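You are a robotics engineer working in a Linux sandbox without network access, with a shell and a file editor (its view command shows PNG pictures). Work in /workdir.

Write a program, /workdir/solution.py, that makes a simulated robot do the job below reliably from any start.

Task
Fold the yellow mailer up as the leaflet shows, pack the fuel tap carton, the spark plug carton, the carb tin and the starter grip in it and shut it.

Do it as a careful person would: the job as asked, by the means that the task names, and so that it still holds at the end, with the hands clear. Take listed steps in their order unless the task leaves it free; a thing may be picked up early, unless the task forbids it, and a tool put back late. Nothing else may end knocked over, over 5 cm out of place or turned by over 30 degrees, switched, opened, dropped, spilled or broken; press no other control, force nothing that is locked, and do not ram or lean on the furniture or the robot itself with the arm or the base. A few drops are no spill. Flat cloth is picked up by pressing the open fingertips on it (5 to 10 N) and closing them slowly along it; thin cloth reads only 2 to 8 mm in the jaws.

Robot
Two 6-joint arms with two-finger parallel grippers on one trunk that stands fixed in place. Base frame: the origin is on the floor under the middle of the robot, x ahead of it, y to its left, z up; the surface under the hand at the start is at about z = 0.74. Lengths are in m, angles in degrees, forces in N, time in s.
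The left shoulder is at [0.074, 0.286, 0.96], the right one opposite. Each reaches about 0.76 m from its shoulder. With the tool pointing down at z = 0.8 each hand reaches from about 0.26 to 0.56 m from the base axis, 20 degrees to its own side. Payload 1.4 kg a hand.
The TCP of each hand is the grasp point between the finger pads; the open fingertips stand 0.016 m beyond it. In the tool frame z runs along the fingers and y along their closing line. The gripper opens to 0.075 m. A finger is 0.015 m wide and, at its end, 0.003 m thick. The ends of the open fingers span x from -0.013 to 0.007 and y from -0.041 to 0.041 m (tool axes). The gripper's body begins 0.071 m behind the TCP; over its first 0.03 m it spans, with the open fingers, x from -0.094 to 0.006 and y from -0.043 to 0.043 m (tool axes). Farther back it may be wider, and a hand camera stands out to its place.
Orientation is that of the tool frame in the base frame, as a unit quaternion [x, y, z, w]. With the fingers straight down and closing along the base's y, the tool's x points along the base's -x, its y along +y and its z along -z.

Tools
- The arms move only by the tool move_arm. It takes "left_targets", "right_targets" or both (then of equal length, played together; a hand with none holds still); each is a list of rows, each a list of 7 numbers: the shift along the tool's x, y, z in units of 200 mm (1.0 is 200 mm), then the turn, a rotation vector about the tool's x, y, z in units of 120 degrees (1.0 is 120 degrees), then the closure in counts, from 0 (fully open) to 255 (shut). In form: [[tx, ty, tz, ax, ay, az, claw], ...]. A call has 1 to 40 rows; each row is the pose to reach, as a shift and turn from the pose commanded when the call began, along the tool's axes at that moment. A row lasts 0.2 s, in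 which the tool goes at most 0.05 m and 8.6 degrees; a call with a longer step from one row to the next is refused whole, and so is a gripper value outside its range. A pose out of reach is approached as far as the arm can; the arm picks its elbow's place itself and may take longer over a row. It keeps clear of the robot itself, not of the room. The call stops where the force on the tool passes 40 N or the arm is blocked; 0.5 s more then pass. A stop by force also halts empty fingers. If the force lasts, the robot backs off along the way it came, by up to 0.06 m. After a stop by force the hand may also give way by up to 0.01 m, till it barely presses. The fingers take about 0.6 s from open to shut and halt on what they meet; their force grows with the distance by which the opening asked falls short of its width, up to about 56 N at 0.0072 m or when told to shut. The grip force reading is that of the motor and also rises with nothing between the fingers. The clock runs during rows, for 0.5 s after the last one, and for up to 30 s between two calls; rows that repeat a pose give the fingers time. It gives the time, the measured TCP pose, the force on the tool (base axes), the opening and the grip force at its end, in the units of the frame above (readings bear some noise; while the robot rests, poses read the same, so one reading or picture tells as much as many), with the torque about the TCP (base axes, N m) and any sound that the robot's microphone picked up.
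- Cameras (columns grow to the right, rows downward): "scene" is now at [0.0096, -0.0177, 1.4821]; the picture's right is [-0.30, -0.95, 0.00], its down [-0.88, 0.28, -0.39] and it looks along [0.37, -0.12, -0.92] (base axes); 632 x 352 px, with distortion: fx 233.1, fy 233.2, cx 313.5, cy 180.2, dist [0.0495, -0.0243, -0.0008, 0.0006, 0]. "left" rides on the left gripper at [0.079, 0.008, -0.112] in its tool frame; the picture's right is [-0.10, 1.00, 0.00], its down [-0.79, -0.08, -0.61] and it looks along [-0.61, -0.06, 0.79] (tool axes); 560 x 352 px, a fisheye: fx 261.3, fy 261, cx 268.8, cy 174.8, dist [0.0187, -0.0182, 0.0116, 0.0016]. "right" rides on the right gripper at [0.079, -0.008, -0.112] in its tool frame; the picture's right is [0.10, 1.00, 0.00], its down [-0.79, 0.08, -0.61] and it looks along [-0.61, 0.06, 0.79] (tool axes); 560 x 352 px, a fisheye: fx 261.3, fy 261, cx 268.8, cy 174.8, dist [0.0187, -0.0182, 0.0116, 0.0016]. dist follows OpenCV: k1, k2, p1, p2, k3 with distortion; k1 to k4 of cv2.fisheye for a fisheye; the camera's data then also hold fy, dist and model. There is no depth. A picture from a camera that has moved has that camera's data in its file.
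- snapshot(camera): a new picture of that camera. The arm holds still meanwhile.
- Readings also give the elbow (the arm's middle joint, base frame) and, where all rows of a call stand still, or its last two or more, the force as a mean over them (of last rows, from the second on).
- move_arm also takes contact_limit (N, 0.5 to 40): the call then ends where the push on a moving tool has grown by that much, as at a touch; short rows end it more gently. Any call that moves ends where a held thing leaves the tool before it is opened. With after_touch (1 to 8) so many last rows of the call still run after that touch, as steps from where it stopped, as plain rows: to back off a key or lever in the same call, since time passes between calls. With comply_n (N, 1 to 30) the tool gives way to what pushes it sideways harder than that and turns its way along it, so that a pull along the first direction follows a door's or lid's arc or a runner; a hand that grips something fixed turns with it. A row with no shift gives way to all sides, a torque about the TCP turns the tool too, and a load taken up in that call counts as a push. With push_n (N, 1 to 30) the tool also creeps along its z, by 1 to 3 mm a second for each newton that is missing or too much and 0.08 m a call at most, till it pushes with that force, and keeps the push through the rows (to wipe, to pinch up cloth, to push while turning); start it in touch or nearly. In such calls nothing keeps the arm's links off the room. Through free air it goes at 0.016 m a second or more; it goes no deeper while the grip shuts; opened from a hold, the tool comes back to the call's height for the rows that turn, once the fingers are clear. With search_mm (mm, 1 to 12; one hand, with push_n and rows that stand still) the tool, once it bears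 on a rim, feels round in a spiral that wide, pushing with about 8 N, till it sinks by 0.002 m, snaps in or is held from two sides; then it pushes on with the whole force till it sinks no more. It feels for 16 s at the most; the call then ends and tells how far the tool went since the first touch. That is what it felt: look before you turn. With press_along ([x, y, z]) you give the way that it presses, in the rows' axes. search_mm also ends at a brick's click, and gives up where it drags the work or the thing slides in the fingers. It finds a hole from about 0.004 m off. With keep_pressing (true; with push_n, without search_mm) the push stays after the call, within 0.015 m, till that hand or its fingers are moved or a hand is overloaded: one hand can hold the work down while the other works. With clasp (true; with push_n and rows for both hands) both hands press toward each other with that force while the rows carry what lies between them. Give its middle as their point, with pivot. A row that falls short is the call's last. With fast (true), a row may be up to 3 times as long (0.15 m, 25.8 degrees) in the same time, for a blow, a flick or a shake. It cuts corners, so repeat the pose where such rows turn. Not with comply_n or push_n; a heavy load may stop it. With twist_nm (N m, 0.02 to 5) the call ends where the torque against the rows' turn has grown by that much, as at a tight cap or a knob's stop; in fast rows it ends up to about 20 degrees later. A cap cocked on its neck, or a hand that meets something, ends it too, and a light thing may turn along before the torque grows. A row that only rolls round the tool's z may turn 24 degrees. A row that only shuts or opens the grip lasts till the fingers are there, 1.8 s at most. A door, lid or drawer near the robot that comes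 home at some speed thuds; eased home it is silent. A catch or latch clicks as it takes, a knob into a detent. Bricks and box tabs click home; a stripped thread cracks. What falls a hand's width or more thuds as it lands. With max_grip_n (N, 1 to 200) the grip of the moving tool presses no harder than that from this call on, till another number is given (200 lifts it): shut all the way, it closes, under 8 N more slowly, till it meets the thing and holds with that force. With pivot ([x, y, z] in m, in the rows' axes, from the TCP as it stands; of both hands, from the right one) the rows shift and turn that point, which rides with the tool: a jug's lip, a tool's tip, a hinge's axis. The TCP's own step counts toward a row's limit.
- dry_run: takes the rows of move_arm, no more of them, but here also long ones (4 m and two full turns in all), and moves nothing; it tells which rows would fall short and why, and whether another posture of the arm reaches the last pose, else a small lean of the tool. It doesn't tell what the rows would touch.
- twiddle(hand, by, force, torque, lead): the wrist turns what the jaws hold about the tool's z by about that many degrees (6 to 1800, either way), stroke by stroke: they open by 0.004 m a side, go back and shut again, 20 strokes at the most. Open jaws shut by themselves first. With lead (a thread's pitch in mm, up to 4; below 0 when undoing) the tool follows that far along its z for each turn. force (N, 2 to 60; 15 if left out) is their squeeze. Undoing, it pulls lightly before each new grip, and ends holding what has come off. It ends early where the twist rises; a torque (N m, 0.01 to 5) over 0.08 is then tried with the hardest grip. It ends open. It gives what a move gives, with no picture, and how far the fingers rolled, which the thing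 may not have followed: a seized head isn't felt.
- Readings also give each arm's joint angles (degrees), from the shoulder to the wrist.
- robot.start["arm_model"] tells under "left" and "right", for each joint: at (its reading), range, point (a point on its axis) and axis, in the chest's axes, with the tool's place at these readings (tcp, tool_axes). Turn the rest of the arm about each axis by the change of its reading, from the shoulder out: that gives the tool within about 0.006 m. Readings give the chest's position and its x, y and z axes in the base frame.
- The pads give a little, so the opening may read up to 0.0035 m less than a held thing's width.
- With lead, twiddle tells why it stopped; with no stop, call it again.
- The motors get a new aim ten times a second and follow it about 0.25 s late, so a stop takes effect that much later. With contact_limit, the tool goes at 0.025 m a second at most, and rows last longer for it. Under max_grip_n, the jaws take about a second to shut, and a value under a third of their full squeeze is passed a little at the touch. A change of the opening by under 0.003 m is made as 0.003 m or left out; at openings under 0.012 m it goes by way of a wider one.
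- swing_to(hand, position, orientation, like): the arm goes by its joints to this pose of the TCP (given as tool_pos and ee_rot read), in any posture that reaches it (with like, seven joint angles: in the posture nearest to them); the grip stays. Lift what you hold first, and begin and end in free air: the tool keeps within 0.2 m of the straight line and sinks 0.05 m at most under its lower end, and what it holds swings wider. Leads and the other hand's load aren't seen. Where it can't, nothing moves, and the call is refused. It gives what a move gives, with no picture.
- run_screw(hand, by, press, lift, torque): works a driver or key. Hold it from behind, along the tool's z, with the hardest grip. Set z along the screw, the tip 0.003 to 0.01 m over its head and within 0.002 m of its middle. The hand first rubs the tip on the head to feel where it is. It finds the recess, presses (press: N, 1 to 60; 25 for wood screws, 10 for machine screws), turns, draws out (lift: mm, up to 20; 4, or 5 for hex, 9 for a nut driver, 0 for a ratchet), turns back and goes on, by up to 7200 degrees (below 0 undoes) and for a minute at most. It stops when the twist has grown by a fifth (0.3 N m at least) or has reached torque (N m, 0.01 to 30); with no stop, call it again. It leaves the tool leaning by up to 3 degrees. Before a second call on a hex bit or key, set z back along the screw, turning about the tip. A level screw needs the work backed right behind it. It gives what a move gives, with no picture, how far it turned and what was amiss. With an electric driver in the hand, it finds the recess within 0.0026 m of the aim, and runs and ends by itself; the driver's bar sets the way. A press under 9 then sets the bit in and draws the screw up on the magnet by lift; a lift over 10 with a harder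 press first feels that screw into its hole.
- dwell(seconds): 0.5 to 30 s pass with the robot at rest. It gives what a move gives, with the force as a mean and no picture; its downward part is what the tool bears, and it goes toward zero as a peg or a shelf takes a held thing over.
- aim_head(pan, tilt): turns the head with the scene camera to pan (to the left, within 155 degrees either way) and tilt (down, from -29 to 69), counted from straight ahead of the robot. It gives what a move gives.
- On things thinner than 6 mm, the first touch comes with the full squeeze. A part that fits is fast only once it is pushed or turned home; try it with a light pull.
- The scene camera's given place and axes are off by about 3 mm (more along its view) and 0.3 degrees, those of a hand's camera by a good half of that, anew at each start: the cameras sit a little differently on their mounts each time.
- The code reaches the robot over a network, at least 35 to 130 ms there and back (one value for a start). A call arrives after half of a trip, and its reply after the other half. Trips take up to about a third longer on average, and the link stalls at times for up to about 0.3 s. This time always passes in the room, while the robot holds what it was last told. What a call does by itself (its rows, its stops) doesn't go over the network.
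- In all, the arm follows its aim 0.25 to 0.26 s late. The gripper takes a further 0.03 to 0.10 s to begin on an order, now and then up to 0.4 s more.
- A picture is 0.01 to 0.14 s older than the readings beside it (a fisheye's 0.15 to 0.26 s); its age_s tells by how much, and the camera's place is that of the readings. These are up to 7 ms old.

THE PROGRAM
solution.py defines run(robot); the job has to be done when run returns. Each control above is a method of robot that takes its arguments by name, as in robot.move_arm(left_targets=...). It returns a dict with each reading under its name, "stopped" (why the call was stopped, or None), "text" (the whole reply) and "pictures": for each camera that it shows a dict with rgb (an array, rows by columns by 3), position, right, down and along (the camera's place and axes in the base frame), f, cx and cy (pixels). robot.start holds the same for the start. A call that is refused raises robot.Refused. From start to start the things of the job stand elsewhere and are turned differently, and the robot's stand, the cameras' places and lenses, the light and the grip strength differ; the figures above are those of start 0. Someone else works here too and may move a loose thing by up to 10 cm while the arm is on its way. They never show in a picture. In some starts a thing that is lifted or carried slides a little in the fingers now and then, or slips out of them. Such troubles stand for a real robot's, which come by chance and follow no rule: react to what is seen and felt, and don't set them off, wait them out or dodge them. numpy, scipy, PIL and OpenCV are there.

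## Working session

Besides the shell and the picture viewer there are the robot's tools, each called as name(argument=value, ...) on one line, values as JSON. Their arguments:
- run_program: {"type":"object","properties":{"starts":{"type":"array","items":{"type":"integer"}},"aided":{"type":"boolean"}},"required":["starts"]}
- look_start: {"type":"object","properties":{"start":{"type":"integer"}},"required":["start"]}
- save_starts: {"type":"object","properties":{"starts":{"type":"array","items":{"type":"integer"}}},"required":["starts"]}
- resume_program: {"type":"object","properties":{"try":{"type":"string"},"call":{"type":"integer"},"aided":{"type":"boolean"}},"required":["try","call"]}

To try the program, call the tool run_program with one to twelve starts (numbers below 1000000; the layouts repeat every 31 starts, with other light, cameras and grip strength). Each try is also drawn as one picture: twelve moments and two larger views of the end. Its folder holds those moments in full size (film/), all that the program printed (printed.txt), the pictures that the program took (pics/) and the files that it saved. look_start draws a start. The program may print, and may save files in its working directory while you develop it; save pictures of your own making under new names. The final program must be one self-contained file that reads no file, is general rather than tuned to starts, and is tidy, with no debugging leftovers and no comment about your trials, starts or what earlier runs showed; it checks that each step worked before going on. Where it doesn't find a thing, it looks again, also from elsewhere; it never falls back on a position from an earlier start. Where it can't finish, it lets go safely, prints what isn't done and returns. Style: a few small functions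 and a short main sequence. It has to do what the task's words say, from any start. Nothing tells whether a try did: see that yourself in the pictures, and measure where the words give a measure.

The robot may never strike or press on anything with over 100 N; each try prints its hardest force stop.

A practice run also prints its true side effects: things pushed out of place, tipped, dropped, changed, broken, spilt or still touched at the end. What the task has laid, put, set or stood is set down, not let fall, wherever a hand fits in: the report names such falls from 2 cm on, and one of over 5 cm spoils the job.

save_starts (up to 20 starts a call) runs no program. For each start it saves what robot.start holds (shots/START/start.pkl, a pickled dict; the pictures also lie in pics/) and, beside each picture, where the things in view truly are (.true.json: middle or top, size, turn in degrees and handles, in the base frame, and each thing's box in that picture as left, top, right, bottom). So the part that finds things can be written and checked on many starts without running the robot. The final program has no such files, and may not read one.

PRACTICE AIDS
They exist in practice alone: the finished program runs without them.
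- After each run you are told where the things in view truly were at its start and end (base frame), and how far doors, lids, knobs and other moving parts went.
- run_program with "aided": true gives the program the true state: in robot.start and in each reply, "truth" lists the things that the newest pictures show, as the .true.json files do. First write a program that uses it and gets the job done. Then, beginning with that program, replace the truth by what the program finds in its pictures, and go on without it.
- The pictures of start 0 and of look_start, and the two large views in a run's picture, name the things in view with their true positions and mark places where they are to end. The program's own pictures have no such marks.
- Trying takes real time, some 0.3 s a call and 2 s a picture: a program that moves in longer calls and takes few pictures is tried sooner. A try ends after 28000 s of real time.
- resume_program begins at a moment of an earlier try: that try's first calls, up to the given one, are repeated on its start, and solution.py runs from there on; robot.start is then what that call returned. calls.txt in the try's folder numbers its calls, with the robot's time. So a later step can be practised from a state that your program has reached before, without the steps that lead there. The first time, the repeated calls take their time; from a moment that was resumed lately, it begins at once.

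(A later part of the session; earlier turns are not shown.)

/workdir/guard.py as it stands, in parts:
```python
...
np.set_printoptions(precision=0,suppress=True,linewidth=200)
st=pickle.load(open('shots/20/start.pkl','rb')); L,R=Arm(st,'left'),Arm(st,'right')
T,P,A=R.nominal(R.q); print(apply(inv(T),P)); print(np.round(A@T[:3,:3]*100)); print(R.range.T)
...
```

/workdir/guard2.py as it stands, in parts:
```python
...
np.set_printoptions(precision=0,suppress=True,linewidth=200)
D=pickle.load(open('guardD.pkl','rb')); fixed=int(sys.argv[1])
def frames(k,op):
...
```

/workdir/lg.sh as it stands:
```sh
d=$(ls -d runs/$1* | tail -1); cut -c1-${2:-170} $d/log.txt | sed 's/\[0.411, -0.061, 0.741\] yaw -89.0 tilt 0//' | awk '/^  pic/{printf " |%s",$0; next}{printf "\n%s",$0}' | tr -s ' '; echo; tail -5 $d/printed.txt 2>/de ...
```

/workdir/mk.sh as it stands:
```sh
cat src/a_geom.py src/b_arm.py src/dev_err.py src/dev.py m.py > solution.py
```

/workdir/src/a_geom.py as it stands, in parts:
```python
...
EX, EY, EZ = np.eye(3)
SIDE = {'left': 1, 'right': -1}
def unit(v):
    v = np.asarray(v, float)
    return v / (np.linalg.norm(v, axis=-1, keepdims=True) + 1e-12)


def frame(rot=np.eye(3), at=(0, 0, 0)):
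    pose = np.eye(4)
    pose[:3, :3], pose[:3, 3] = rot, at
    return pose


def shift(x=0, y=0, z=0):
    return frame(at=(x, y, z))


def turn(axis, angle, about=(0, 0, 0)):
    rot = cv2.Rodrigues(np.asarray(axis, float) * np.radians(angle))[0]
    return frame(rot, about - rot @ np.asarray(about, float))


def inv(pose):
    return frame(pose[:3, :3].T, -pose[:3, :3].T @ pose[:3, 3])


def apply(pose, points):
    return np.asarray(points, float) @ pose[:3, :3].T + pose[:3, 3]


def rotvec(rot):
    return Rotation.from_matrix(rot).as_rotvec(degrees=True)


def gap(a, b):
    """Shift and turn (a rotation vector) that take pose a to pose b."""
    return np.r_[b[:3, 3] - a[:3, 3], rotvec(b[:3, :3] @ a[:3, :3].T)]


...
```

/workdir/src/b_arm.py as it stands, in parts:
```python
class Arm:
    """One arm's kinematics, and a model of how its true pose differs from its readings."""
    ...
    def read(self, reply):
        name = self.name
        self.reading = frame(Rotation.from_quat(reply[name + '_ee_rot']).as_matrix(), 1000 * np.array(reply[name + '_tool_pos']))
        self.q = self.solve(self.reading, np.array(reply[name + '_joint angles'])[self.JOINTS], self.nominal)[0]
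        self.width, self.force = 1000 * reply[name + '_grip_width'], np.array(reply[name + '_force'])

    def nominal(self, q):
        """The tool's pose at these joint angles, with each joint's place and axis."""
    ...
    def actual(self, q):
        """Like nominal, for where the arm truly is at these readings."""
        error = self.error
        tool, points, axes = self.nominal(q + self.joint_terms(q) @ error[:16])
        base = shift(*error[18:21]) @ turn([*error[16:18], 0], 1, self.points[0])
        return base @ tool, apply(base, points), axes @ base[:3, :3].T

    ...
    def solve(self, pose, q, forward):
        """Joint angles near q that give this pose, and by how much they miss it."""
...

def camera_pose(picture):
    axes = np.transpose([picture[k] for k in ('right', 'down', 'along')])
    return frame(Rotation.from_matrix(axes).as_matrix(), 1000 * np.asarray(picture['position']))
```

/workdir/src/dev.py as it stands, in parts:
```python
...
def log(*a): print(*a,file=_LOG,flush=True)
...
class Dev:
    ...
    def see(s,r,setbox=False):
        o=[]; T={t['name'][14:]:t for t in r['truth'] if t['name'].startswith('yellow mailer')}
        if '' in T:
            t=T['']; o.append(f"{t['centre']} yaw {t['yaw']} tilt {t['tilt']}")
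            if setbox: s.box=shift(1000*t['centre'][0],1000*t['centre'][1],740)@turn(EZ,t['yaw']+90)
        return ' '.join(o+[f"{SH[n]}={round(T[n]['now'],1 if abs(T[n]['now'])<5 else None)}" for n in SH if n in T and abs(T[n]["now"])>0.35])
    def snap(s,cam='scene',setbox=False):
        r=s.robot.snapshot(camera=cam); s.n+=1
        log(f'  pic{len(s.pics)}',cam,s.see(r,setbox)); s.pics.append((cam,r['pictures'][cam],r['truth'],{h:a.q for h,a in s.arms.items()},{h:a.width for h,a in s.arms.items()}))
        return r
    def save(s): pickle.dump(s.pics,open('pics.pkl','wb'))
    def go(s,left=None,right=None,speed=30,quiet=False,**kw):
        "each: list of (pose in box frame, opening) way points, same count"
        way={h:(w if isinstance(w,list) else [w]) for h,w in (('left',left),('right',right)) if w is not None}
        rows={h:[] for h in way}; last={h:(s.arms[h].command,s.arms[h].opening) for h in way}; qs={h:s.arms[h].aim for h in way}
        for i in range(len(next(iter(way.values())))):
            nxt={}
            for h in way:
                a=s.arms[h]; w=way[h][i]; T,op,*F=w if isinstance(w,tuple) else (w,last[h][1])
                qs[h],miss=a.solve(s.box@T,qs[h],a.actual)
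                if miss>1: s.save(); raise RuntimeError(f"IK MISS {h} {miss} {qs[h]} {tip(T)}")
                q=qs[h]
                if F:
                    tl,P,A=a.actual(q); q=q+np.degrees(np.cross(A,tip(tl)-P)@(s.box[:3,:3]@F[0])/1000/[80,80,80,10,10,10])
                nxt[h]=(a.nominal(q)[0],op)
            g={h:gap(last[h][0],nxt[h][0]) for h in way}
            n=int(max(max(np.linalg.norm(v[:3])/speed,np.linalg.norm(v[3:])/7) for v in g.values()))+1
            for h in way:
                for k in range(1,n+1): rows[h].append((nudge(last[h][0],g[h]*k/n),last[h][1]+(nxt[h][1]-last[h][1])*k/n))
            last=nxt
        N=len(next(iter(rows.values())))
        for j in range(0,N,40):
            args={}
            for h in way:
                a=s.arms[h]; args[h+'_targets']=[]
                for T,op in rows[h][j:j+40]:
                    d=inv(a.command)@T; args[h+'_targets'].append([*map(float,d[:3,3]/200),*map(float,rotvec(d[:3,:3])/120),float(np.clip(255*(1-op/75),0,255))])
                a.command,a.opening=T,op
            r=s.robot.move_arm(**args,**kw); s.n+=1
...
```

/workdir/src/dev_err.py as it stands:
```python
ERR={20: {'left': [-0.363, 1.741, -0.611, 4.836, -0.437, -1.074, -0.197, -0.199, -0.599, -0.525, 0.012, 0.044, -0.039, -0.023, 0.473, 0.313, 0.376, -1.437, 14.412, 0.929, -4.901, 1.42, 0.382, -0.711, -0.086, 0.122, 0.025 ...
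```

```bash
cd /workdir; cat >> src/b_arm.py <<'E'

    # Balls (x, y, z, radius) that outline a finger, half of the hand, the wrist and the forearm.
    BALLS = [np.array(b, float) for b in (
        [(8, 5, 14, 4), (4, 14, -5, 5), (8, 17, -36, 9), (-27, 13, -23, 6), (-62, 26, -53, 8), (4, 22, -64, 11), (-93, 19, -72, 9)],
        [(-88, 29, -97, 9), (-6, 44, -91, 8), (-50, 36, -110, 12), (-43, 0, -140, 28), (-44, 0, -175, 33),
         (104, 6, -120, 9), (90, 6, -136, 11), (80, 8, -112, 10), (48, 0, -108, 11)],
        [(73, -12, -3, 24), (68, -12, 32, 23), (2, 16, 56, 34), (9, -17, 54, 36), (-64, 6, -5, 26)],
        [(-20, 0, 13, 44), (18, 0, 50, 35), (12, 0, 100, 37), (20, 0, 150, 35), (20, 0, 200, 35)])]

    def outline(self, joints, opening):
        """Balls that outline the hand, wrist and forearm, from the result of nominal or actual."""
        tool, points, axes = joints
        wrist, mirror = apply(tool, [-44, 0, -166]), np.diag([1, -1, 1, 1])
        back, fore = unit(points[3] - wrist), unit(points[2] - points[3])
        finger = shift(0, opening / 2)
        frames = [(tool @ finger, 0), (tool @ mirror @ finger, 0), (tool, 1), (tool @ mirror, 1),
                  (frame(np.c_[axes[4], axes[3], back], wrist), 2), (frame(np.c_[np.cross(axes[3], fore), axes[3], fore], points[3]), 3)]
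        return np.vstack([np.c_[apply(f, self.BALLS[i][:, :3]), self.BALLS[i][:, 3]] for f, i in frames])


def apart(a, b):
    """The clearance between two sets of balls."""
    return (np.linalg.norm(a[:, None, :3] - b[:, :3], axis=2) - a[:, 3:] - b[:, 3]).min()


def off_stand(balls):
    """The clearance between balls and the beam that the arms stand on."""
    return (np.hypot(np.maximum(balls[:, 0] - 152, 0), balls[:, 2] - np.clip(balls[:, 2], 797, 863)) - balls[:, 3]).min()
E
python3 - <<'E'
s=open('/workdir/src/b_arm.py').read()
a=s.index("\n\ndef camera_pose"); b=s.index("\n    # Balls")
cp=s[a:b]; s=s[:a]+s[b:]+cp
open('/workdir/src/b_arm.py','w').write(s)
import pickle
exec(open('/workdir/src/a_geom.py').read()+s)
st=pickle.load(open('shots/20/start.pkl','rb')); L=Arm(st,'left')
D=pickle.load(open('guardD.pkl','rb'))
v=np.array([apart(L.outline(d[2],d[4]),L.outline(d[3],d[5])) if d[0]=='pair' else off_stand(L.outline(d[3],d[5])) for d in D]); h=np.array([d[1] for d in D]); k=np.array([d[0]=='pair' for d in D])
print(np.percentile(v[h&k],[0,5,25,50,75,95,100]).round(),np.percentile(v[h&~k],[0,5,25,50,75,95,100]).round())
E
python3 - <<'E'
s=open('/workdir/src/dev.py').read()
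s=s.replace("""            g={h:gap(last[h][0],nxt[h][0]) for h in way}
""","""            g={h:gap(last[h][0],nxt[h][0]) for h in way}
            O=[s.arms[h].outline(s.arms[h].nominal(qs.get(h,s.arms[h].q)),nxt[h][1] if h in nxt else s.arms[h].opening) for h in SIDE]
            c=(apart(*O),min(map(off_stand,O)))
            if min(c)<25: log('   near',np.array(c))
""")
open('/workdir/src/dev.py','w').write(s)
E
cat > m.py <<'E'
def run(robot):
    d=Dev(robot,ERR[20])
    L=lambda z,y=30:tool(50,y,z,yaw=0,pitch=10,lean=-30)
    d.go(right=(tool(0,-250,120),75),quiet=True)
    d.go(left=(L(60),0),quiet=True); d.go(left=L(12),quiet=True); d.go(left=[L(2),(L(2),0,[0,0,-25])],speed=5)
    op=30
    R=lambda x,z,lean:finger(x,-32,z,op,1,lean=-lean,yaw=90)
    def A(th,lean):
        t=np.radians(th); return R(-66.5-60*np.cos(t),60*np.sin(t)+1.5,lean)
    for lean,dl,push in ((15,0,7),(5,-0.5,7),(25,0,7),(-5,-0.5,7)):
        log('==',lean,dl,push)
        d.go(right=[R(-140,40,lean),R(-140,10,lean)],quiet=True)
        d.go(right=[(*R(-138,1,lean),(0,0,-4)),(*R(-138,1,lean),(4,0,-4)),(*R(-120,1,lean),(4,0,-4))],speed=3)
        d.go(right=[(*R(-126.5,1,lean),(push,0,-2))],speed=3)
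        for th in (10,25,40,55):
            t=np.radians(th); fp=min(3,th/5)
            d.go(right=[(*A(th,lean+dl*th),(push*np.cos(t)+fp*np.sin(t),0,-push*np.sin(t)+fp*np.cos(t)))],speed=3); r=d.snap('right')
            if max([t.get('now',0) for t in r['truth']])<th-8 or ' F=' not in d.see(r): break
        d.go(right=[A(th,lean+dl*th),R(-150,60,lean)],speed=10,quiet=True); r=d.snap('right',True)
        if max([t.get('now',0) for t in r['truth']])>4: break
    d.save()
E
sh mk.sh
```

```text
[-17. -13.  -6.  -0.   4.  15.  40.] [-24.  -4.   1.   5.  15.  37.  50.]
```

run_program(starts=[20], aided=true)

```text
start 20: the program ran to its end; ended at 71 s after 34 calls; force stops 1, the hardest at 40 N; side effects: kit mailer is still touched; picture: runs/022_start20/film.png
truly, at the start (base frame, m): yellow mailer middle [0.411, -0.061, 0.741], turned -89.0 degrees; fuel tap carton middle [0.423, -0.414, 0.751], turned -45.0 degrees; yellow mailer inside top [0.415, -0.061, 0.743], turned -89.0 degrees; spark plug carton middle [0.306, 0.289, 0.751], turned 96.0 degrees; carb tin middle [0.548, -0.286, 0.749], turned -132.0 degrees; starter grip middle [0.581, 0.199, 0.749], turned 118.0 degrees; yellow mailer left front ear middle [0.312, 0.072, 0.741], turned to -0.0 degrees (shut 90.0, open 0.0); yellow mailer front wall middle [0.313, -0.063, 0.741], turned to 0.0 degrees (shut 90.0, open 0.0); yellow mailer left outer wall middle [0.409, 0.079, 0.741], turned to 0.0 degrees (shut 90.0, open 0.0); yellow mailer left wall top middle [0.408, 0.114, 0.741], turned to 0.0 degrees (shut 90.0, open 0.0); yellow mailer left inner wall middle [0.408, 0.148, 0.741], turned to 0.0 degrees (shut 90.0, open 0.0); yellow mailer right front ear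 middle [0.316, -0.198, 0.741], turned to -0.0 degrees (shut 90.0, open 0.0); yellow mailer right outer wall middle [0.413, -0.201, 0.741], turned to 0.0 degrees (shut 90.0, open 0.0); yellow mailer right wall top middle [0.414, -0.236, 0.741], turned to 0.0 degrees (shut 90.0, open 0.0); yellow mailer left back ear middle [0.506, 0.075, 0.741], turned to 0.0 degrees (shut 90.0, open 0.0); yellow mailer right inner wall middle [0.414, -0.27, 0.741], turned to 0.0 degrees (shut 90.0, open 0.0)
truly, at the end (base frame, m): yellow mailer middle [0.436, -0.065, 0.741], turned -82.0 degrees; fuel tap carton middle [0.423, -0.414, 0.751], turned -45.0 degrees; yellow mailer inside top [0.44, -0.065, 0.743], turned -82.0 degrees; spark plug carton middle [0.306, 0.289, 0.751], turned 96.0 degrees; carb tin middle [0.552, -0.286, 0.749], turned -133.0 degrees; starter grip middle [0.581, 0.199, 0.749], turned 118.0 degrees; yellow mailer back wall middle [0.533, -0.052, 0.741], turned to 0.0 degrees (shut 90.0, open 0.0); yellow mailer front wall middle [0.339, -0.079, 0.742], turned to 0.0 degrees (shut 90.0, open 0.0); yellow mailer left outer wall middle [0.417, 0.073, 0.742], turned to 0.0 degrees (shut 90.0, open 0.0); yellow mailer left back ear middle [0.514, 0.082, 0.742], turned to 0.0 degrees (shut 90.0, open 0.0); yellow mailer right front ear middle [0.359, -0.212, 0.742], turned to 0.0 degrees (shut 90.0, open 0.0); yellow mailer left wall top middle [0.412, 0.108, 0.742], turned to -0.0 degrees (shut 90.0, open 0.0); yellow mailer left front ear middle [0.322, 0.055, 0.742], turned to 0.0 degrees (shut 90.0, open 0.0); yellow mailer lid middle [0.629, -0.039, 0.741], turned to -0.0 degrees (shut 90.0, open 0.0); yellow mailer left inner wall middle [0.408, 0.142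, 0.742], turned to -0.0 degrees (shut 90.0, open 0.0); yellow mailer right outer wall middle [0.455, -0.204, 0.742], turned to 0.1 degrees (shut 90.0, open 0.0)
truly, parts that move: yellow mailer left front ear turns from 90 (shut) to 0 (open) degrees: -0 at the start, -0 to -0 on the way, 0 at the end; yellow mailer front wall turns from 90 (shut) to 0 (open) degrees: 0 at the start, 0 to 5.9 on the way, 0 at the end; yellow mailer left outer wall turns from 90 (shut) to 0 (open) degrees: 0 at the start, 0 to 0.4 on the way, 0 at the end; yellow mailer left wall top turns from 90 (shut) to 0 (open) degrees: 0 at the start, 0 to 0 on the way, -0 at the end; yellow mailer left inner wall turns from 90 (shut) to 0 (open) degrees: 0 at the start, 0 to 0 on the way, -0 at the end; yellow mailer right front ear turns from 90 (shut) to 0 (open) degrees: -0 at the start, -0 to -0 on the way, 0 at the end; yellow mailer right outer wall turns from 90 (shut) to 0 (open) degrees: 0 at the start, 0 to 0.1 on the way, 0.1 at the end; yellow mailer right wall top turns from 90 (shut) to 0 (open) degrees: 0 at the start, 0 to 0 on the way, 0 at the end
```

```bash
cd /workdir; sh lg.sh 022
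```

```text
4 go l [50. 30. 2.] err [-7.1 2.5 -7.3] F [ 0.4 -0.5 23.1] w 0.0
== 15 0 7
 near [15.2 48.3]
 near [11.1 43.2]
 near [11.1 43.2]
 near [-7. 55.1]
6 go r [-105.5 -32. 4.9] err [-7.1 2.9 -0.1] F [-6.5 0.5 5.1] w 30.4
 near [-0.4 50.6]
7 go r [-112. -32. 4.9] err [0.5 2.5 1.1] F [-6.4 0. 3.9] w 30.6
 near [ 3.4 58. ]
8 go r [-111.1 -32. 15.8] err [ 1.5 1.3 -2.5] F [-7. -0.7 -3.7] w 30.6 | pic0 right [0.412, -0.061, 0.741] yaw -89.0 tilt 0 F=6
 near [ 8.2 70.4]
10 go r [-106.4 -32. 30.7] err [38.5 16.3 14.3] F [ 0.3 -0. -0.8] w 30.0 | pic1 right [0.413, -0.061, 0.741] yaw -88.0 tilt 0 Lo=0.4
 near [ 8.5 70.4] | pic2 right [0.413, -0.061, 0.741] yaw -88.0 tilt 0 Lo=0.4
== 5 -0.5 7
 near [13.6 74.5]
 near [-3.3 71.4]
 near [-5.7 70.8]
 near [-5.7 70.8]
 near [-9.3 84. ]
15 go r [-105.1 -32. 2.3] err [-7.5 1.7 -0.1] F [-6.2 0.1 4.3] w 30.2
 near [-13.2 79.2]
16 go r [-111.6 -32. 2.3] err [0.3 1.6 0.6] F [-7.4 -0. 3.1] w 30.8
 near [-7.2 95.4]
STOP stopped in row 5 (left hand): the force on the tool passed its limit at 40 N (the readings are from after the stop); the commanded pose is now the measured one []
17 go r [-110.6 -32. 11.9] err [-7.7 0.5 -8.5] F [ 0.7 1.3 -0.1] w 30.0 | pic3 right [0.413, -0.062, 0.741] yaw -88.0 tilt 0
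 near [-9.9 95.4] | pic4 right [0.413, -0.063, 0.741] yaw -88.0 tilt 0
== 25 0 7
 near [34.1 22.3]
 near [33.7 16.2]
 near [33.7 16.2]
 near [15.3 27. ]
22 go r [-106.4 -32. 7.3] err [10.8 1.1 2.1] F [-1.8 -0.4 0.4] w 30.0
 near [23. 22.8]
23 go r [-112.9 -32. 7.3] err [34.4 11.6 14.2] F [1.1 1.7 0.1] w 30.0
 near [23.4 30.6]
24 go r [-112. -32. 18.3] err [39.8 13.8 22.5] F [-0.6 -0.2 0. ] w 30.0 | pic5 right [0.435, -0.066, 0.741] yaw -82.0 tilt 0
 near [23.4 30.6] | pic6 right [0.435, -0.066, 0.741] yaw -82.0 tilt 0
== -5 -0.5 7
 near [ 5.8 109.8]
 near [ 0.8 109.8]
 near [ 2.7 111.8]
 near [ 2.7 111.8]
 near [ -2.3 127.8]
29 go r [-105.1 -32. -0.3] err [33.4 9. 4.3] F [-1.7 -1.3 0.7] w 30.0
 near [ -2.1 122.3]
30 go r [-111.6 -32. -0.3] err [61.2 14.2 9.8] F [0.9 0.3 0.6] w 30.0
 near [ 1.2 130.4]
STOP None ['ached as far as the arm can: row 3 (row 3: the arm would meet the other arm; short by 0.005 m and 2.0 degrees)']
31 go r [-110.8 -32. 9.3] err [62.8 14.8 5.3] F [-0.9 0.2 -0.3] w 30.0 | pic7 right [0.436, -0.065, 0.741] yaw -82.0 tilt 0
 near [ 1.2 130.4]
 near [ 16.1 100.1] | pic8 right [0.436, -0.065, 0.741] yaw -82.0 tilt 0
```

```bash
cd /workdir; python3 - <<'E'
s=open('/workdir/src/dev.py').read()
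s=s.replace("if min(c)<25: log('   near',np.array(c))","near=np.minimum(near,c)")
s=s.replace("        for i in range(len(next(iter(way.values())))):","        near=np.array([999.,999])\n        for i in range(len(next(iter(way.values())))):")
s=s.replace("        N=len(next(iter(rows.values())))","        if min(near)<25: log('   near',near)\n        N=len(next(iter(rows.values())))")
s=s.replace("""o.append(f"{t['centre']} yaw {t['yaw']} tilt {t['tilt']}")""","""B=inv(getattr(s,'box',np.eye(4)))@shift(*1000*np.array(t['centre']))@turn(EZ,t['yaw']+90); e=np.r_[B[:3,3]-[0,0,1],rotvec(B[:3,:3])[2],t['tilt']]
            if np.abs(e).max()>1.4: o.append(f'box{e.round()}')""")
open('/workdir/src/dev.py','w').write(s)
E
cat > m.py <<'E'
def run(robot):
    d=Dev(robot,ERR[20])
    L=lambda z,y=60:tool(0,y,z,yaw=0,pitch=0,lean=-20)
    d.go(right=(tool(0,-250,120),75),quiet=True)
    d.go(left=(L(60),0),quiet=True); d.go(left=L(12),quiet=True); d.go(left=[L(2),(L(2),0,[0,0,-16])],speed=5)
    op=30
    for X,lean,dl,push,name in ((-92,15,0,5,'RFe'),(-92,5,-0.3,4,'RFe'),(92,15,0,4,'RBe'),(92,5,-0.3,5,'RBe')):
        R=lambda y,z,lean:finger(X,y,z,op,-1,lean=lean,pitch=0)
        def A(th,lean):
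            t=np.radians(th); return R(-104.9-60*np.cos(t),60*np.sin(t)+1.5,lean)
        if name in d.see(d.snap('right')): continue
        log('==',X,lean,dl,push)
        d.go(right=[R(-178,40,lean),R(-178,10,lean)],quiet=True)
        d.go(right=[(*R(-176,1,lean),(0,0,-4)),(*R(-176,1,lean),(0,4,-4)),(*R(-161,1,lean),(0,4,-4))],speed=3)
        d.go(right=[(*R(-165,1,lean),(0,push,-2))],speed=3)
        for th in (10,20,30,40,50):
            t=np.radians(th); fp=min(1,th/15)
            d.go(right=[(*A(th,lean+dl*th),(0,push*np.cos(t)+fp*np.sin(t),-push*np.sin(t)+fp*np.cos(t)))],speed=3); r=d.snap('right')
            if max([t.get('now',0) for t in r['truth']])<th-12 or name not in d.see(r): break
        d.go(right=[A(th,lean+dl*th),R(-190,60,lean)],speed=10,quiet=True); r=d.snap('right',True)
    d.save()
E
sh mk.sh
```

```text
(no output)
```

run_program(starts=[20], aided=true)

```text
start 20: the program ran to its end; ended at 45 s after 38 calls; force stops 0; side effects: kit mailer is still touched; picture: runs/023_start20/film.png
truly, at the start (base frame, m): yellow mailer middle [0.411, -0.061, 0.741], turned -89.0 degrees; fuel tap carton middle [0.423, -0.414, 0.751], turned -45.0 degrees; yellow mailer inside top [0.415, -0.061, 0.743], turned -89.0 degrees; spark plug carton middle [0.306, 0.289, 0.751], turned 96.0 degrees; carb tin middle [0.548, -0.286, 0.749], turned -132.0 degrees; starter grip middle [0.581, 0.199, 0.749], turned 118.0 degrees; yellow mailer left front ear middle [0.312, 0.072, 0.741], turned to -0.0 degrees (shut 90.0, open 0.0); yellow mailer front wall middle [0.313, -0.063, 0.741], turned to 0.0 degrees (shut 90.0, open 0.0); yellow mailer left outer wall middle [0.409, 0.079, 0.741], turned to 0.0 degrees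 (shut 90.0, open 0.0); yellow mailer left wall top middle [0.408, 0.114, 0.741], turned to 0.0 degrees (shut 90.0, open 0.0); yellow mailer left inner wall middle [0.408, 0.148, 0.741], turned to 0.0 degrees (shut 90.0, open 0.0); yellow mailer right front ear middle [0.316, -0.198, 0.741], turned to -0.0 degrees (shut 90.0, open 0.0); yellow mailer right outer wall middle [0.413, -0.201, 0.741], turned to 0.0 degrees (shut 90.0, open 0.0); yellow mailer right wall top middle [0.414, -0.236, 0.741], turned to 0.0 degrees (shut 90.0, open 0.0); yellow mailer left back ear middle [0.506, 0.075, 0.741], turned to 0.0 degrees (shut 90.0, open 0.0); yellow mailer right inner wall middle [0.414, -0.27, 0.741], turned to 0.0 degrees (shut 90.0, open 0.0)
truly, at the end (base frame, m): yellow mailer middle [0.411, -0.061, 0.741], turned -89.0 degrees; fuel tap carton middle [0.423, -0.414, 0.751], turned -45.0 degrees; yellow mailer inside top [0.415, -0.061, 0.743], turned -89.0 degrees; spark plug carton middle [0.306, 0.289, 0.751], turned 96.0 degrees; carb tin middle [0.548, -0.286, 0.749], turned -132.0 degrees; starter grip middle [0.581, 0.199, 0.749], turned 118.0 degrees; yellow mailer left outer wall middle [0.409, 0.079, 0.741], turned to 0.0 degrees (shut 90.0, open 0.0); yellow mailer right back ear middle [0.51, -0.193, 0.75], turned to 16.4 degrees (shut 90.0, open 0.0); yellow mailer left wall top middle [0.408, 0.114, 0.742], turned to -0.0 degrees (shut 90.0, open 0.0); yellow mailer right wall top middle [0.413, -0.236, 0.742], turned to -0.0 degrees (shut 90.0, open 0.0); yellow mailer front wall middle [0.313, -0.062, 0.741], turned to 0.0 degrees (shut 90.0, open 0.0); yellow mailer back wall middle [0.509, -0.059, 0.741], turned to 0.0 degrees (shut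 90.0, open 0.0); yellow mailer left front ear middle [0.312, 0.072, 0.742], turned to 0.0 degrees (shut 90.0, open 0.0); yellow mailer left back ear middle [0.506, 0.075, 0.741], turned to 0.0 degrees (shut 90.0, open 0.0); yellow mailer right inner wall middle [0.414, -0.27, 0.742], turned to -0.0 degrees (shut 90.0, open 0.0); yellow mailer right outer wall middle [0.413, -0.201, 0.741], turned to 0.0 degrees (shut 90.0, open 0.0)
truly, parts that move: yellow mailer left front ear turns from 90 (shut) to 0 (open) degrees: -0 at the start, -0 to -0 on the way, 0 at the end; yellow mailer front wall turns from 90 (shut) to 0 (open) degrees: 0 at the start, 0 to 0 on the way, 0 at the end; yellow mailer left outer wall turns from 90 (shut) to 0 (open) degrees: 0 at the start, 0 to 0 on the way, 0 at the end; yellow mailer left wall top turns from 90 (shut) to 0 (open) degrees: 0 at the start, 0 to 0 on the way, -0 at the end; yellow mailer left inner wall turns from 90 (shut) to 0 (open) degrees: 0 at the start, 0 to 0 on the way, -0 at the end; yellow mailer right front ear turns from 90 (shut) to 0 (open) degrees: -0 at the start, -0 to 44.2 on the way, 17.8 at the end; yellow mailer right outer wall turns from 90 (shut) to 0 (open) degrees: 0 at the start, 0 to 0 on the way, 0 at the end; yellow mailer right wall top turns from 90 (shut) to 0 (open) degrees: 0 at the start, 0 to 0 on the way, -0 at the end
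```

```bash
cd /workdir; sh lg.sh 023
```

```text
4 go l [ 0. 60. 2.] err [-1.2 -0.4 -2.3] F [ 1. -0. 15.3] w 0.0 | pic0 right 
== -92 15 0 5
7 go r [ -92. -146.5 4.9] err [ 1.1 -3.5 -0.7] F [ 0.1 -5.4 5. ] w 30.6
8 go r [ -92. -150.5 4.9] err [ 1.3 0.5 -0.2] F [ 0.5 -3.6 1.7] w 30.6
9 go r [ -92. -149.5 15.8] err [ 0.9 0.7 -1.2] F [ 0.4 -4.4 -0.3] w 30.6 | pic1 right RFe=9
11 go r [ -92. -146.8 25.9] err [ 0.8 0.1 -2.5] F [ 0.3 -4.7 -0.2] w 30.6 | pic2 right RFe=17
13 go r [ -92. -142.4 35.4] err [ 0.7 -1. -3.3] F [ 0.3 -4.1 -0.2] w 30.6 | pic3 right RFe=26
15 go r [ -92. -136.4 43.9] err [ 1. -2.3 -3.4] F [-0.6 -4.2 0.4] w 30.6 | pic4 right RFe=35
17 go r [ -92. -129. 51.3] err [ 0.9 -3.3 -3. ] F [ 0. -4.2 1.5] w 30.6 | pic5 right RFe=44 | pic6 right RFe=18 | pic7 right RFe=18 | pic8 right RFe=18
== 92 15 0 4
24 go r [ 92. -146.5 4.9] err [ 0.9 -2.1 -1. ] F [ 1.1 -4.3 4.5] w 30.6
25 go r [ 92. -150.5 4.9] err [ 0.8 1.4 -0.7] F [-0.3 -3.2 1. ] w 30.6
26 go r [ 92. -149.5 15.8] err [ 0.6 0.9 -4.2] F [ 0.9 -3.7 -0.3] w 30.6 | pic9 right RBe=6
28 go r [ 92. -146.8 25.9] err [ 0.9 0. -5.1] F [ 1.7 -3.5 -1.2] w 30.6 | pic10 right RBe=14
30 go r [ 92. -142.4 35.4] err [ 0.9 -1.8 -6.9] F [ 0.8 -3.9 -0.3] w 30.6 | pic11 right RBe=22
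32 go r [ 92. -136.4 43.9] err [ 1. -2.4 -4.9] F [ 2.8 -4. 1.8] w 30.6 | pic12 right RBe=33
34 go r [ 92. -129. 51.3] err [ 1.1 -3.5 -5.1] F [-1.5 -3.8 2.1] w 30.6 | pic13 right RBe=42 | pic14 right RBe=16 | pic15 right RBe=16
```

```bash
cd /workdir
cat > src/c_box.py <<'E'


def mirrored(points):
    return [(x, -y) for x, y in points[::-1]]


def blank_panels():
    """Each panel's parent, a point on its crease, the way it extends from there, and its outline, in the flat blank.

    The blank's x runs from the front wall to the lid and its y to the left; side is 1 (left) or -1 (right).
    """
    def whole(half):
        return half + mirrored(half)

    panels = {'base': (None, None, None, whole([(66.5, 108.2), (-66.5, 108.2)])),
              'front': ('base', (-66.5, 0), -EX, whole([(-66.5, 104.9), (-129.5, 104.9), (-129.5, 12), (-121, 8.5), (-117.5, 0.1)])),
              'back': ('base', (66.5, 0), EX, whole([(129.5, 104.9), (66.5, 104.9)])),
              'lid': ('back', (129.5, 0), EX, whole([(259.5, 97.4), (129.5, 97.4)])),
              'tuck': ('lid', (259.5, 0), EX, whole([(316.5, 74.5), (311.2, 87.2), (298.5, 92.5), (259.5, 92.5)]))}
    ear = [(126, 104.9), (126, 143), (110, 167.2), (74, 167.2), (70, 163), (70, 104.9)]
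    inner = [(63.5, 178.1), (60.5, 238.3), (-60.5, 238.3), (-63.5, 178.1)]
    wing = [(255, 97.4), (235, 151.5), (183, 151.5), (150, 128), (135, 110), (131, 97.4)]
    for side in (1, -1):
        for name, parent, crease, outline in (
                ('front ear', 'front', 104.9, [(-x, y) for x, y in ear[::-1]]), ('back ear', 'back', 104.9, ear),
                ('outer', 'base', 108.2, [(67, 108.2), (67, 171.2), (-67, 171.2), (-67, 108.2)]),
                ('top', ('outer', side), 171.2, [(65, 171.2), (65, 178.1), (-65, 178.1), (-65, 171.2)]),
                ('inner', ('top', side), 178.1, inner), ('wing', 'lid', 97.4, wing)):
            panels[name, side] = (parent, (0, side * crease), side * EY, outline if side > 0 else mirrored(outline))
    return panels


PANELS = blank_panels()


def panel_poses(angles):
    """Where each panel of the flat blank goes when the creases stand at these angles."""
    poses = {'base': np.eye(4)}
    for name, (parent, crease, way, _) in list(PANELS.items())[1:]:
        poses[name] = poses[parent] @ turn(np.cross(way, EZ), angles.get(name, 0), (*crease, 1.5))
    return poses
E
cat > chk.py <<'E'
"offline clearance checker"
import pickle,numpy as np
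exec(open('src/a_geom.py').read()+open('src/b_arm.py').read()+open('src/c_box.py').read())
np.set_printoptions(precision=0,suppress=True,linewidth=200)
DOWN=turn(EY,180)
def tool(x,y,z,yaw=0,pitch=0,roll=0,lean=0,op=0,sg=0):
    return shift(x,y,z)@turn(EZ,yaw)@turn(EX,lean)@turn(EY,-pitch)@DOWN@turn(EZ,roll)@shift(0,-sg*op/2,-16),op
def hand(op,h0=12):
    P=[]
    for h in np.arange(h0,88,6.):
        x0=max(-94,-5-0.84*h-max(0,h-35)*0.6); t=min(23,2.5+0.29*h)
        for x in np.linspace(x0,6,int((6-x0)/7)+2):
            for y in (0,t):
                for s in (1,-1): P.append((x,s*(op/2+y),16-h))
    n=len(P)
    for z in (-71,-86,-101):
        for x in np.linspace(-94,6,12):
            for y in np.linspace(-45,45,10):
                if z==-71 or abs(y)==45 or x in(-94,6): P.append((x,y,z))
    for z in np.arange(-110,-200,-12):
        for a in np.arange(0,6.28,0.4): P.append((-44+34*np.cos(a),34*np.sin(a),z))
    m=len(P)
    for x in np.arange(10,70,10): P+= [(x,8,-108),(x,-8,-108)]
    for u in (-21,-10,0,10,21):
        for v in (-21,-10,0,10,21):
            for w in (0,-12,-24): P.append(np.array([79,0,-112])+u*np.array([0.79,0,0.61])+v*EY+w*np.array([-0.61,0,0.79]))
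    return np.array(P),np.array(['finger']*n+['body']*(m-n)+['cam']*(len(P)-m))
def pdist(P,poly):
    A=np.array(poly,float); B=np.roll(A,-1,0); E=B-A; d=P[:,None,:2]-A
    t=np.clip((d*E).sum(2)/(E*E).sum(1),0,1); de=np.linalg.norm(d-t[...,None]*E,axis=2).min(1)
    cr=((A[:,1]>P[:,1:2])!=(B[:,1]>P[:,1:2]))&(P[:,:1]<A[:,0]+(P[:,1:2]-A[:,1])*E[:,0]/(E[:,1]+1e-12))
    return np.hypot(np.where(cr.sum(1)%2,0,de),P[:,2]-1.5)-1.5
st=pickle.load(open('shots/20/start.pkl','rb')); ARM={h:Arm(st,h) for h in SIDE}
MIR=np.diag([1,-1,1,1.])
def ik(h,T):
    a=ARM[h]; q,m=a.solve(T,a.q,a.nominal); return q,m,np.abs(q[:,None]-a.range).min(1)
def check(w,angles={},other=None,box=shift(380,0,740),skip=(),show=True,h0=12,name=''):
    T,op=w; P,kind=hand(op,h0); P=apply(T,P); out={}
    for n,pose in panel_poses(angles).items():
        if n in skip: continue
        d=pdist(apply(inv(pose),P),PANELS[n][3]); out[n]=(d.min(),kind[d.argmin()])
    q,m,lim=ik('right',box@T); O=ARM['right'].outline(ARM['right'].nominal(q),op)
    r=dict(miss=m,lim=lim.min(),stand=off_stand(O),table=(O[14:,2]-O[14:,3]).min()-740,xmax=(O[:,0]+O[:,3]).max())
    if other is not None:
        q2,m2,l2=ik('left',box@other[0]); O2=ARM['left'].outline(ARM['left'].nominal(q2),other[1]); r.update(arms=apart(O,O2),miss=max(m,m2),lim=min(lim.min(),l2.min()),stand=min(r['stand'],off_stand(O2)))
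    if show: print(name,' '.join(f'{k}={v:.0f}' for k,v in r.items()),'j%d'%lim.argmin(),'|',' '.join(f"{n if isinstance(n,str) else n[0]+'LR'[n[1]<0]}:{d:.0f}{k[0]}" for n,(d,k) in sorted(out.items(),key=lambda t:t[1][0])[:4] if d<25))
    return r,out
E
cat > t.py <<'E'
from chk import *
H=tool(0,60,2,lean=-20)
for box in (shift(260,-90,740),shift(300,95,740)@turn(EZ,-11),shift(305,-52,740)@turn(EZ,36),shift(282,-9,740)@turn(EZ,-31),shift(438,-121,740)@turn(EZ,29),shift(380,0,740),shift(430,56,740)):
    print(box[:2,3],rotvec(box[:3,:3])[2].round())
    check(tool(92,-170,1,lean=15,op=30,sg=-1),{},H,box,name='bend')
    check(tool(110,-98,5,lean=55,pitch=12,op=75,sg=-1),{('back ear',-1):35,'back':5},H,box,name='under')
    for th in (25,60,90,120):
        t=np.radians(th); check(tool(66.5+125*np.cos(t)+6*np.sin(t),-125,125*np.sin(t)-6*np.cos(t),lean=60),{('back ear',-1):11,'back':th},H,box,name=f'push{th}')
E
python3 t.py
```

```text
[260. -90.] 0.0
bend miss=0 lim=57 stand=-3 table=89 xmax=486 arms=182 j2 | back earR:11f outerR:21f topR:22f innerR:23f
under miss=0 lim=34 stand=-3 table=52 xmax=464 arms=107 j4 | back earR:0f back:4f wingR:12f lid:14f
push25 miss=0 lim=29 stand=-3 table=55 xmax=573 arms=203 j4 | wingR:-1f
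push60 miss=0 lim=29 stand=-3 table=113 xmax=524 arms=178 j3 | wingR:-1f
push90 miss=0 lim=30 stand=-3 table=132 xmax=460 arms=168 j3 | wingR:-2f
push120 miss=0 lim=32 stand=-3 table=119 xmax=394 arms=168 j4 | wingR:-1f
[300.  95.] -11.0
bend miss=0 lim=52 stand=57 table=89 xmax=475 arms=182 j3 | back earR:11f outerR:21f topR:22f innerR:23f
under miss=0 lim=44 stand=57 table=52 xmax=463 arms=107 j2 | back earR:0f back:4f wingR:12f lid:14f
push25 miss=0 lim=34 stand=57 table=55 xmax=549 arms=203 j4 | wingR:-1f
push60 miss=0 lim=36 stand=57 table=113 xmax=499 arms=185 j4 | wingR:-1f
push90 miss=0 lim=38 stand=57 table=132 xmax=435 arms=177 j4 | wingR:-2f
push120 miss=0 lim=25 stand=43 table=119 xmax=373 arms=168 j2 | wingR:-1f
[305. -52.] 36.0
bend miss=0 lim=22 stand=-3 table=89 xmax=618 arms=182 j3 | back earR:11f outerR:21f topR:22f innerR:23f
under miss=0 lim=25 stand=-3 table=52 xmax=618 arms=107 j3 | back earR:0f back:4f wingR:12f lid:14f
push25 miss=84 lim=10 stand=-3 table=50 xmax=652 arms=172 j3 | wingR:-1f
push60 miss=107 lim=8 stand=-3 table=99 xmax=659 arms=191 j3 | wingR:-1f
push90 miss=158 lim=1 stand=-3 table=126 xmax=655 arms=206 j3 | wingR:-2f
push120 miss=76 lim=0 stand=-3 table=102 xmax=617 arms=197 j3 | wingR:-1f
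[282.  -9.] -31.0
bend miss=0 lim=29 stand=13 table=89 xmax=382 arms=182 j2 | back earR:11f outerR:21f topR:22f innerR:23f
under miss=0 lim=11 stand=15 table=52 xmax=380 arms=107 j2 | back earR:0f back:4f wingR:12f lid:14f
push25 miss=0 lim=32 stand=62 table=55 xmax=428 arms=203 j4 | wingR:-1f
push60 miss=0 lim=22 stand=45 table=113 xmax=387 arms=185 j2 | wingR:-1f
push90 miss=0 lim=9 stand=29 table=132 xmax=334 arms=177 j2 | wingR:-2f
push120 miss=50 lim=0 stand=21 table=140 xmax=309 arms=149 j2 | wingR:-1f
[ 438. -121.] 29.0
bend miss=60 lim=12 stand=132 table=85 xmax=674 arms=155 j3 | back earR:11f outerR:21f topR:22f innerR:23f
under miss=54 lim=12 stand=132 table=51 xmax=671 arms=76 j3 | back earR:0f back:4f wingR:12f lid:14f
push25 miss=160 lim=0 stand=132 table=55 xmax=673 arms=118 j3 | wingR:-1f
push60 miss=127 lim=0 stand=132 table=90 xmax=680 arms=137 j3 | wingR:-1f
push90 miss=97 lim=0 stand=132 table=117 xmax=677 arms=160 j3 | wingR:-2f
push120 miss=153 lim=7 stand=132 table=102 xmax=672 arms=192 j3 | wingR:-1f
[380.   0.] 0.0
bend miss=0 lim=42 stand=115 table=89 xmax=604 arms=182 j3 | back earR:11f outerR:21f topR:22f innerR:23f
under miss=0 lim=39 stand=115 table=52 xmax=577 arms=107 j4 | back earR:0f back:4f wingR:12f lid:14f
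push25 miss=5 lim=5 stand=115 table=55 xmax=690 arms=201 j2 | wingR:-1f
push60 miss=0 lim=28 stand=115 table=113 xmax=648 arms=185 j4 | wingR:-1f
push90 miss=0 lim=28 stand=115 table=132 xmax=586 arms=177 j4 | wingR:-2f
push120 miss=0 lim=28 stand=115 table=119 xmax=523 arms=168 j4 | wingR:-1f
[430.  56.] 0.0
bend miss=0 lim=25 stand=165 table=89 xmax=652 arms=182 j3 | back earR:11f outerR:21f topR:22f innerR:23f
under miss=0 lim=42 stand=165 table=52 xmax=623 arms=107 j4 | back earR:0f back:4f wingR:12f lid:14f
push25 miss=44 lim=25 stand=165 table=55 xmax=696 arms=189 j2 | wingR:-1f
push60 miss=1 lim=12 stand=165 table=113 xmax=695 arms=185 j2 | wingR:-1f
push90 miss=0 lim=29 stand=165 table=132 xmax=634 arms=177 j4 | wingR:-2f
push120 miss=0 lim=29 stand=165 table=119 xmax=570 arms=168 j4 | wingR:-1f
```

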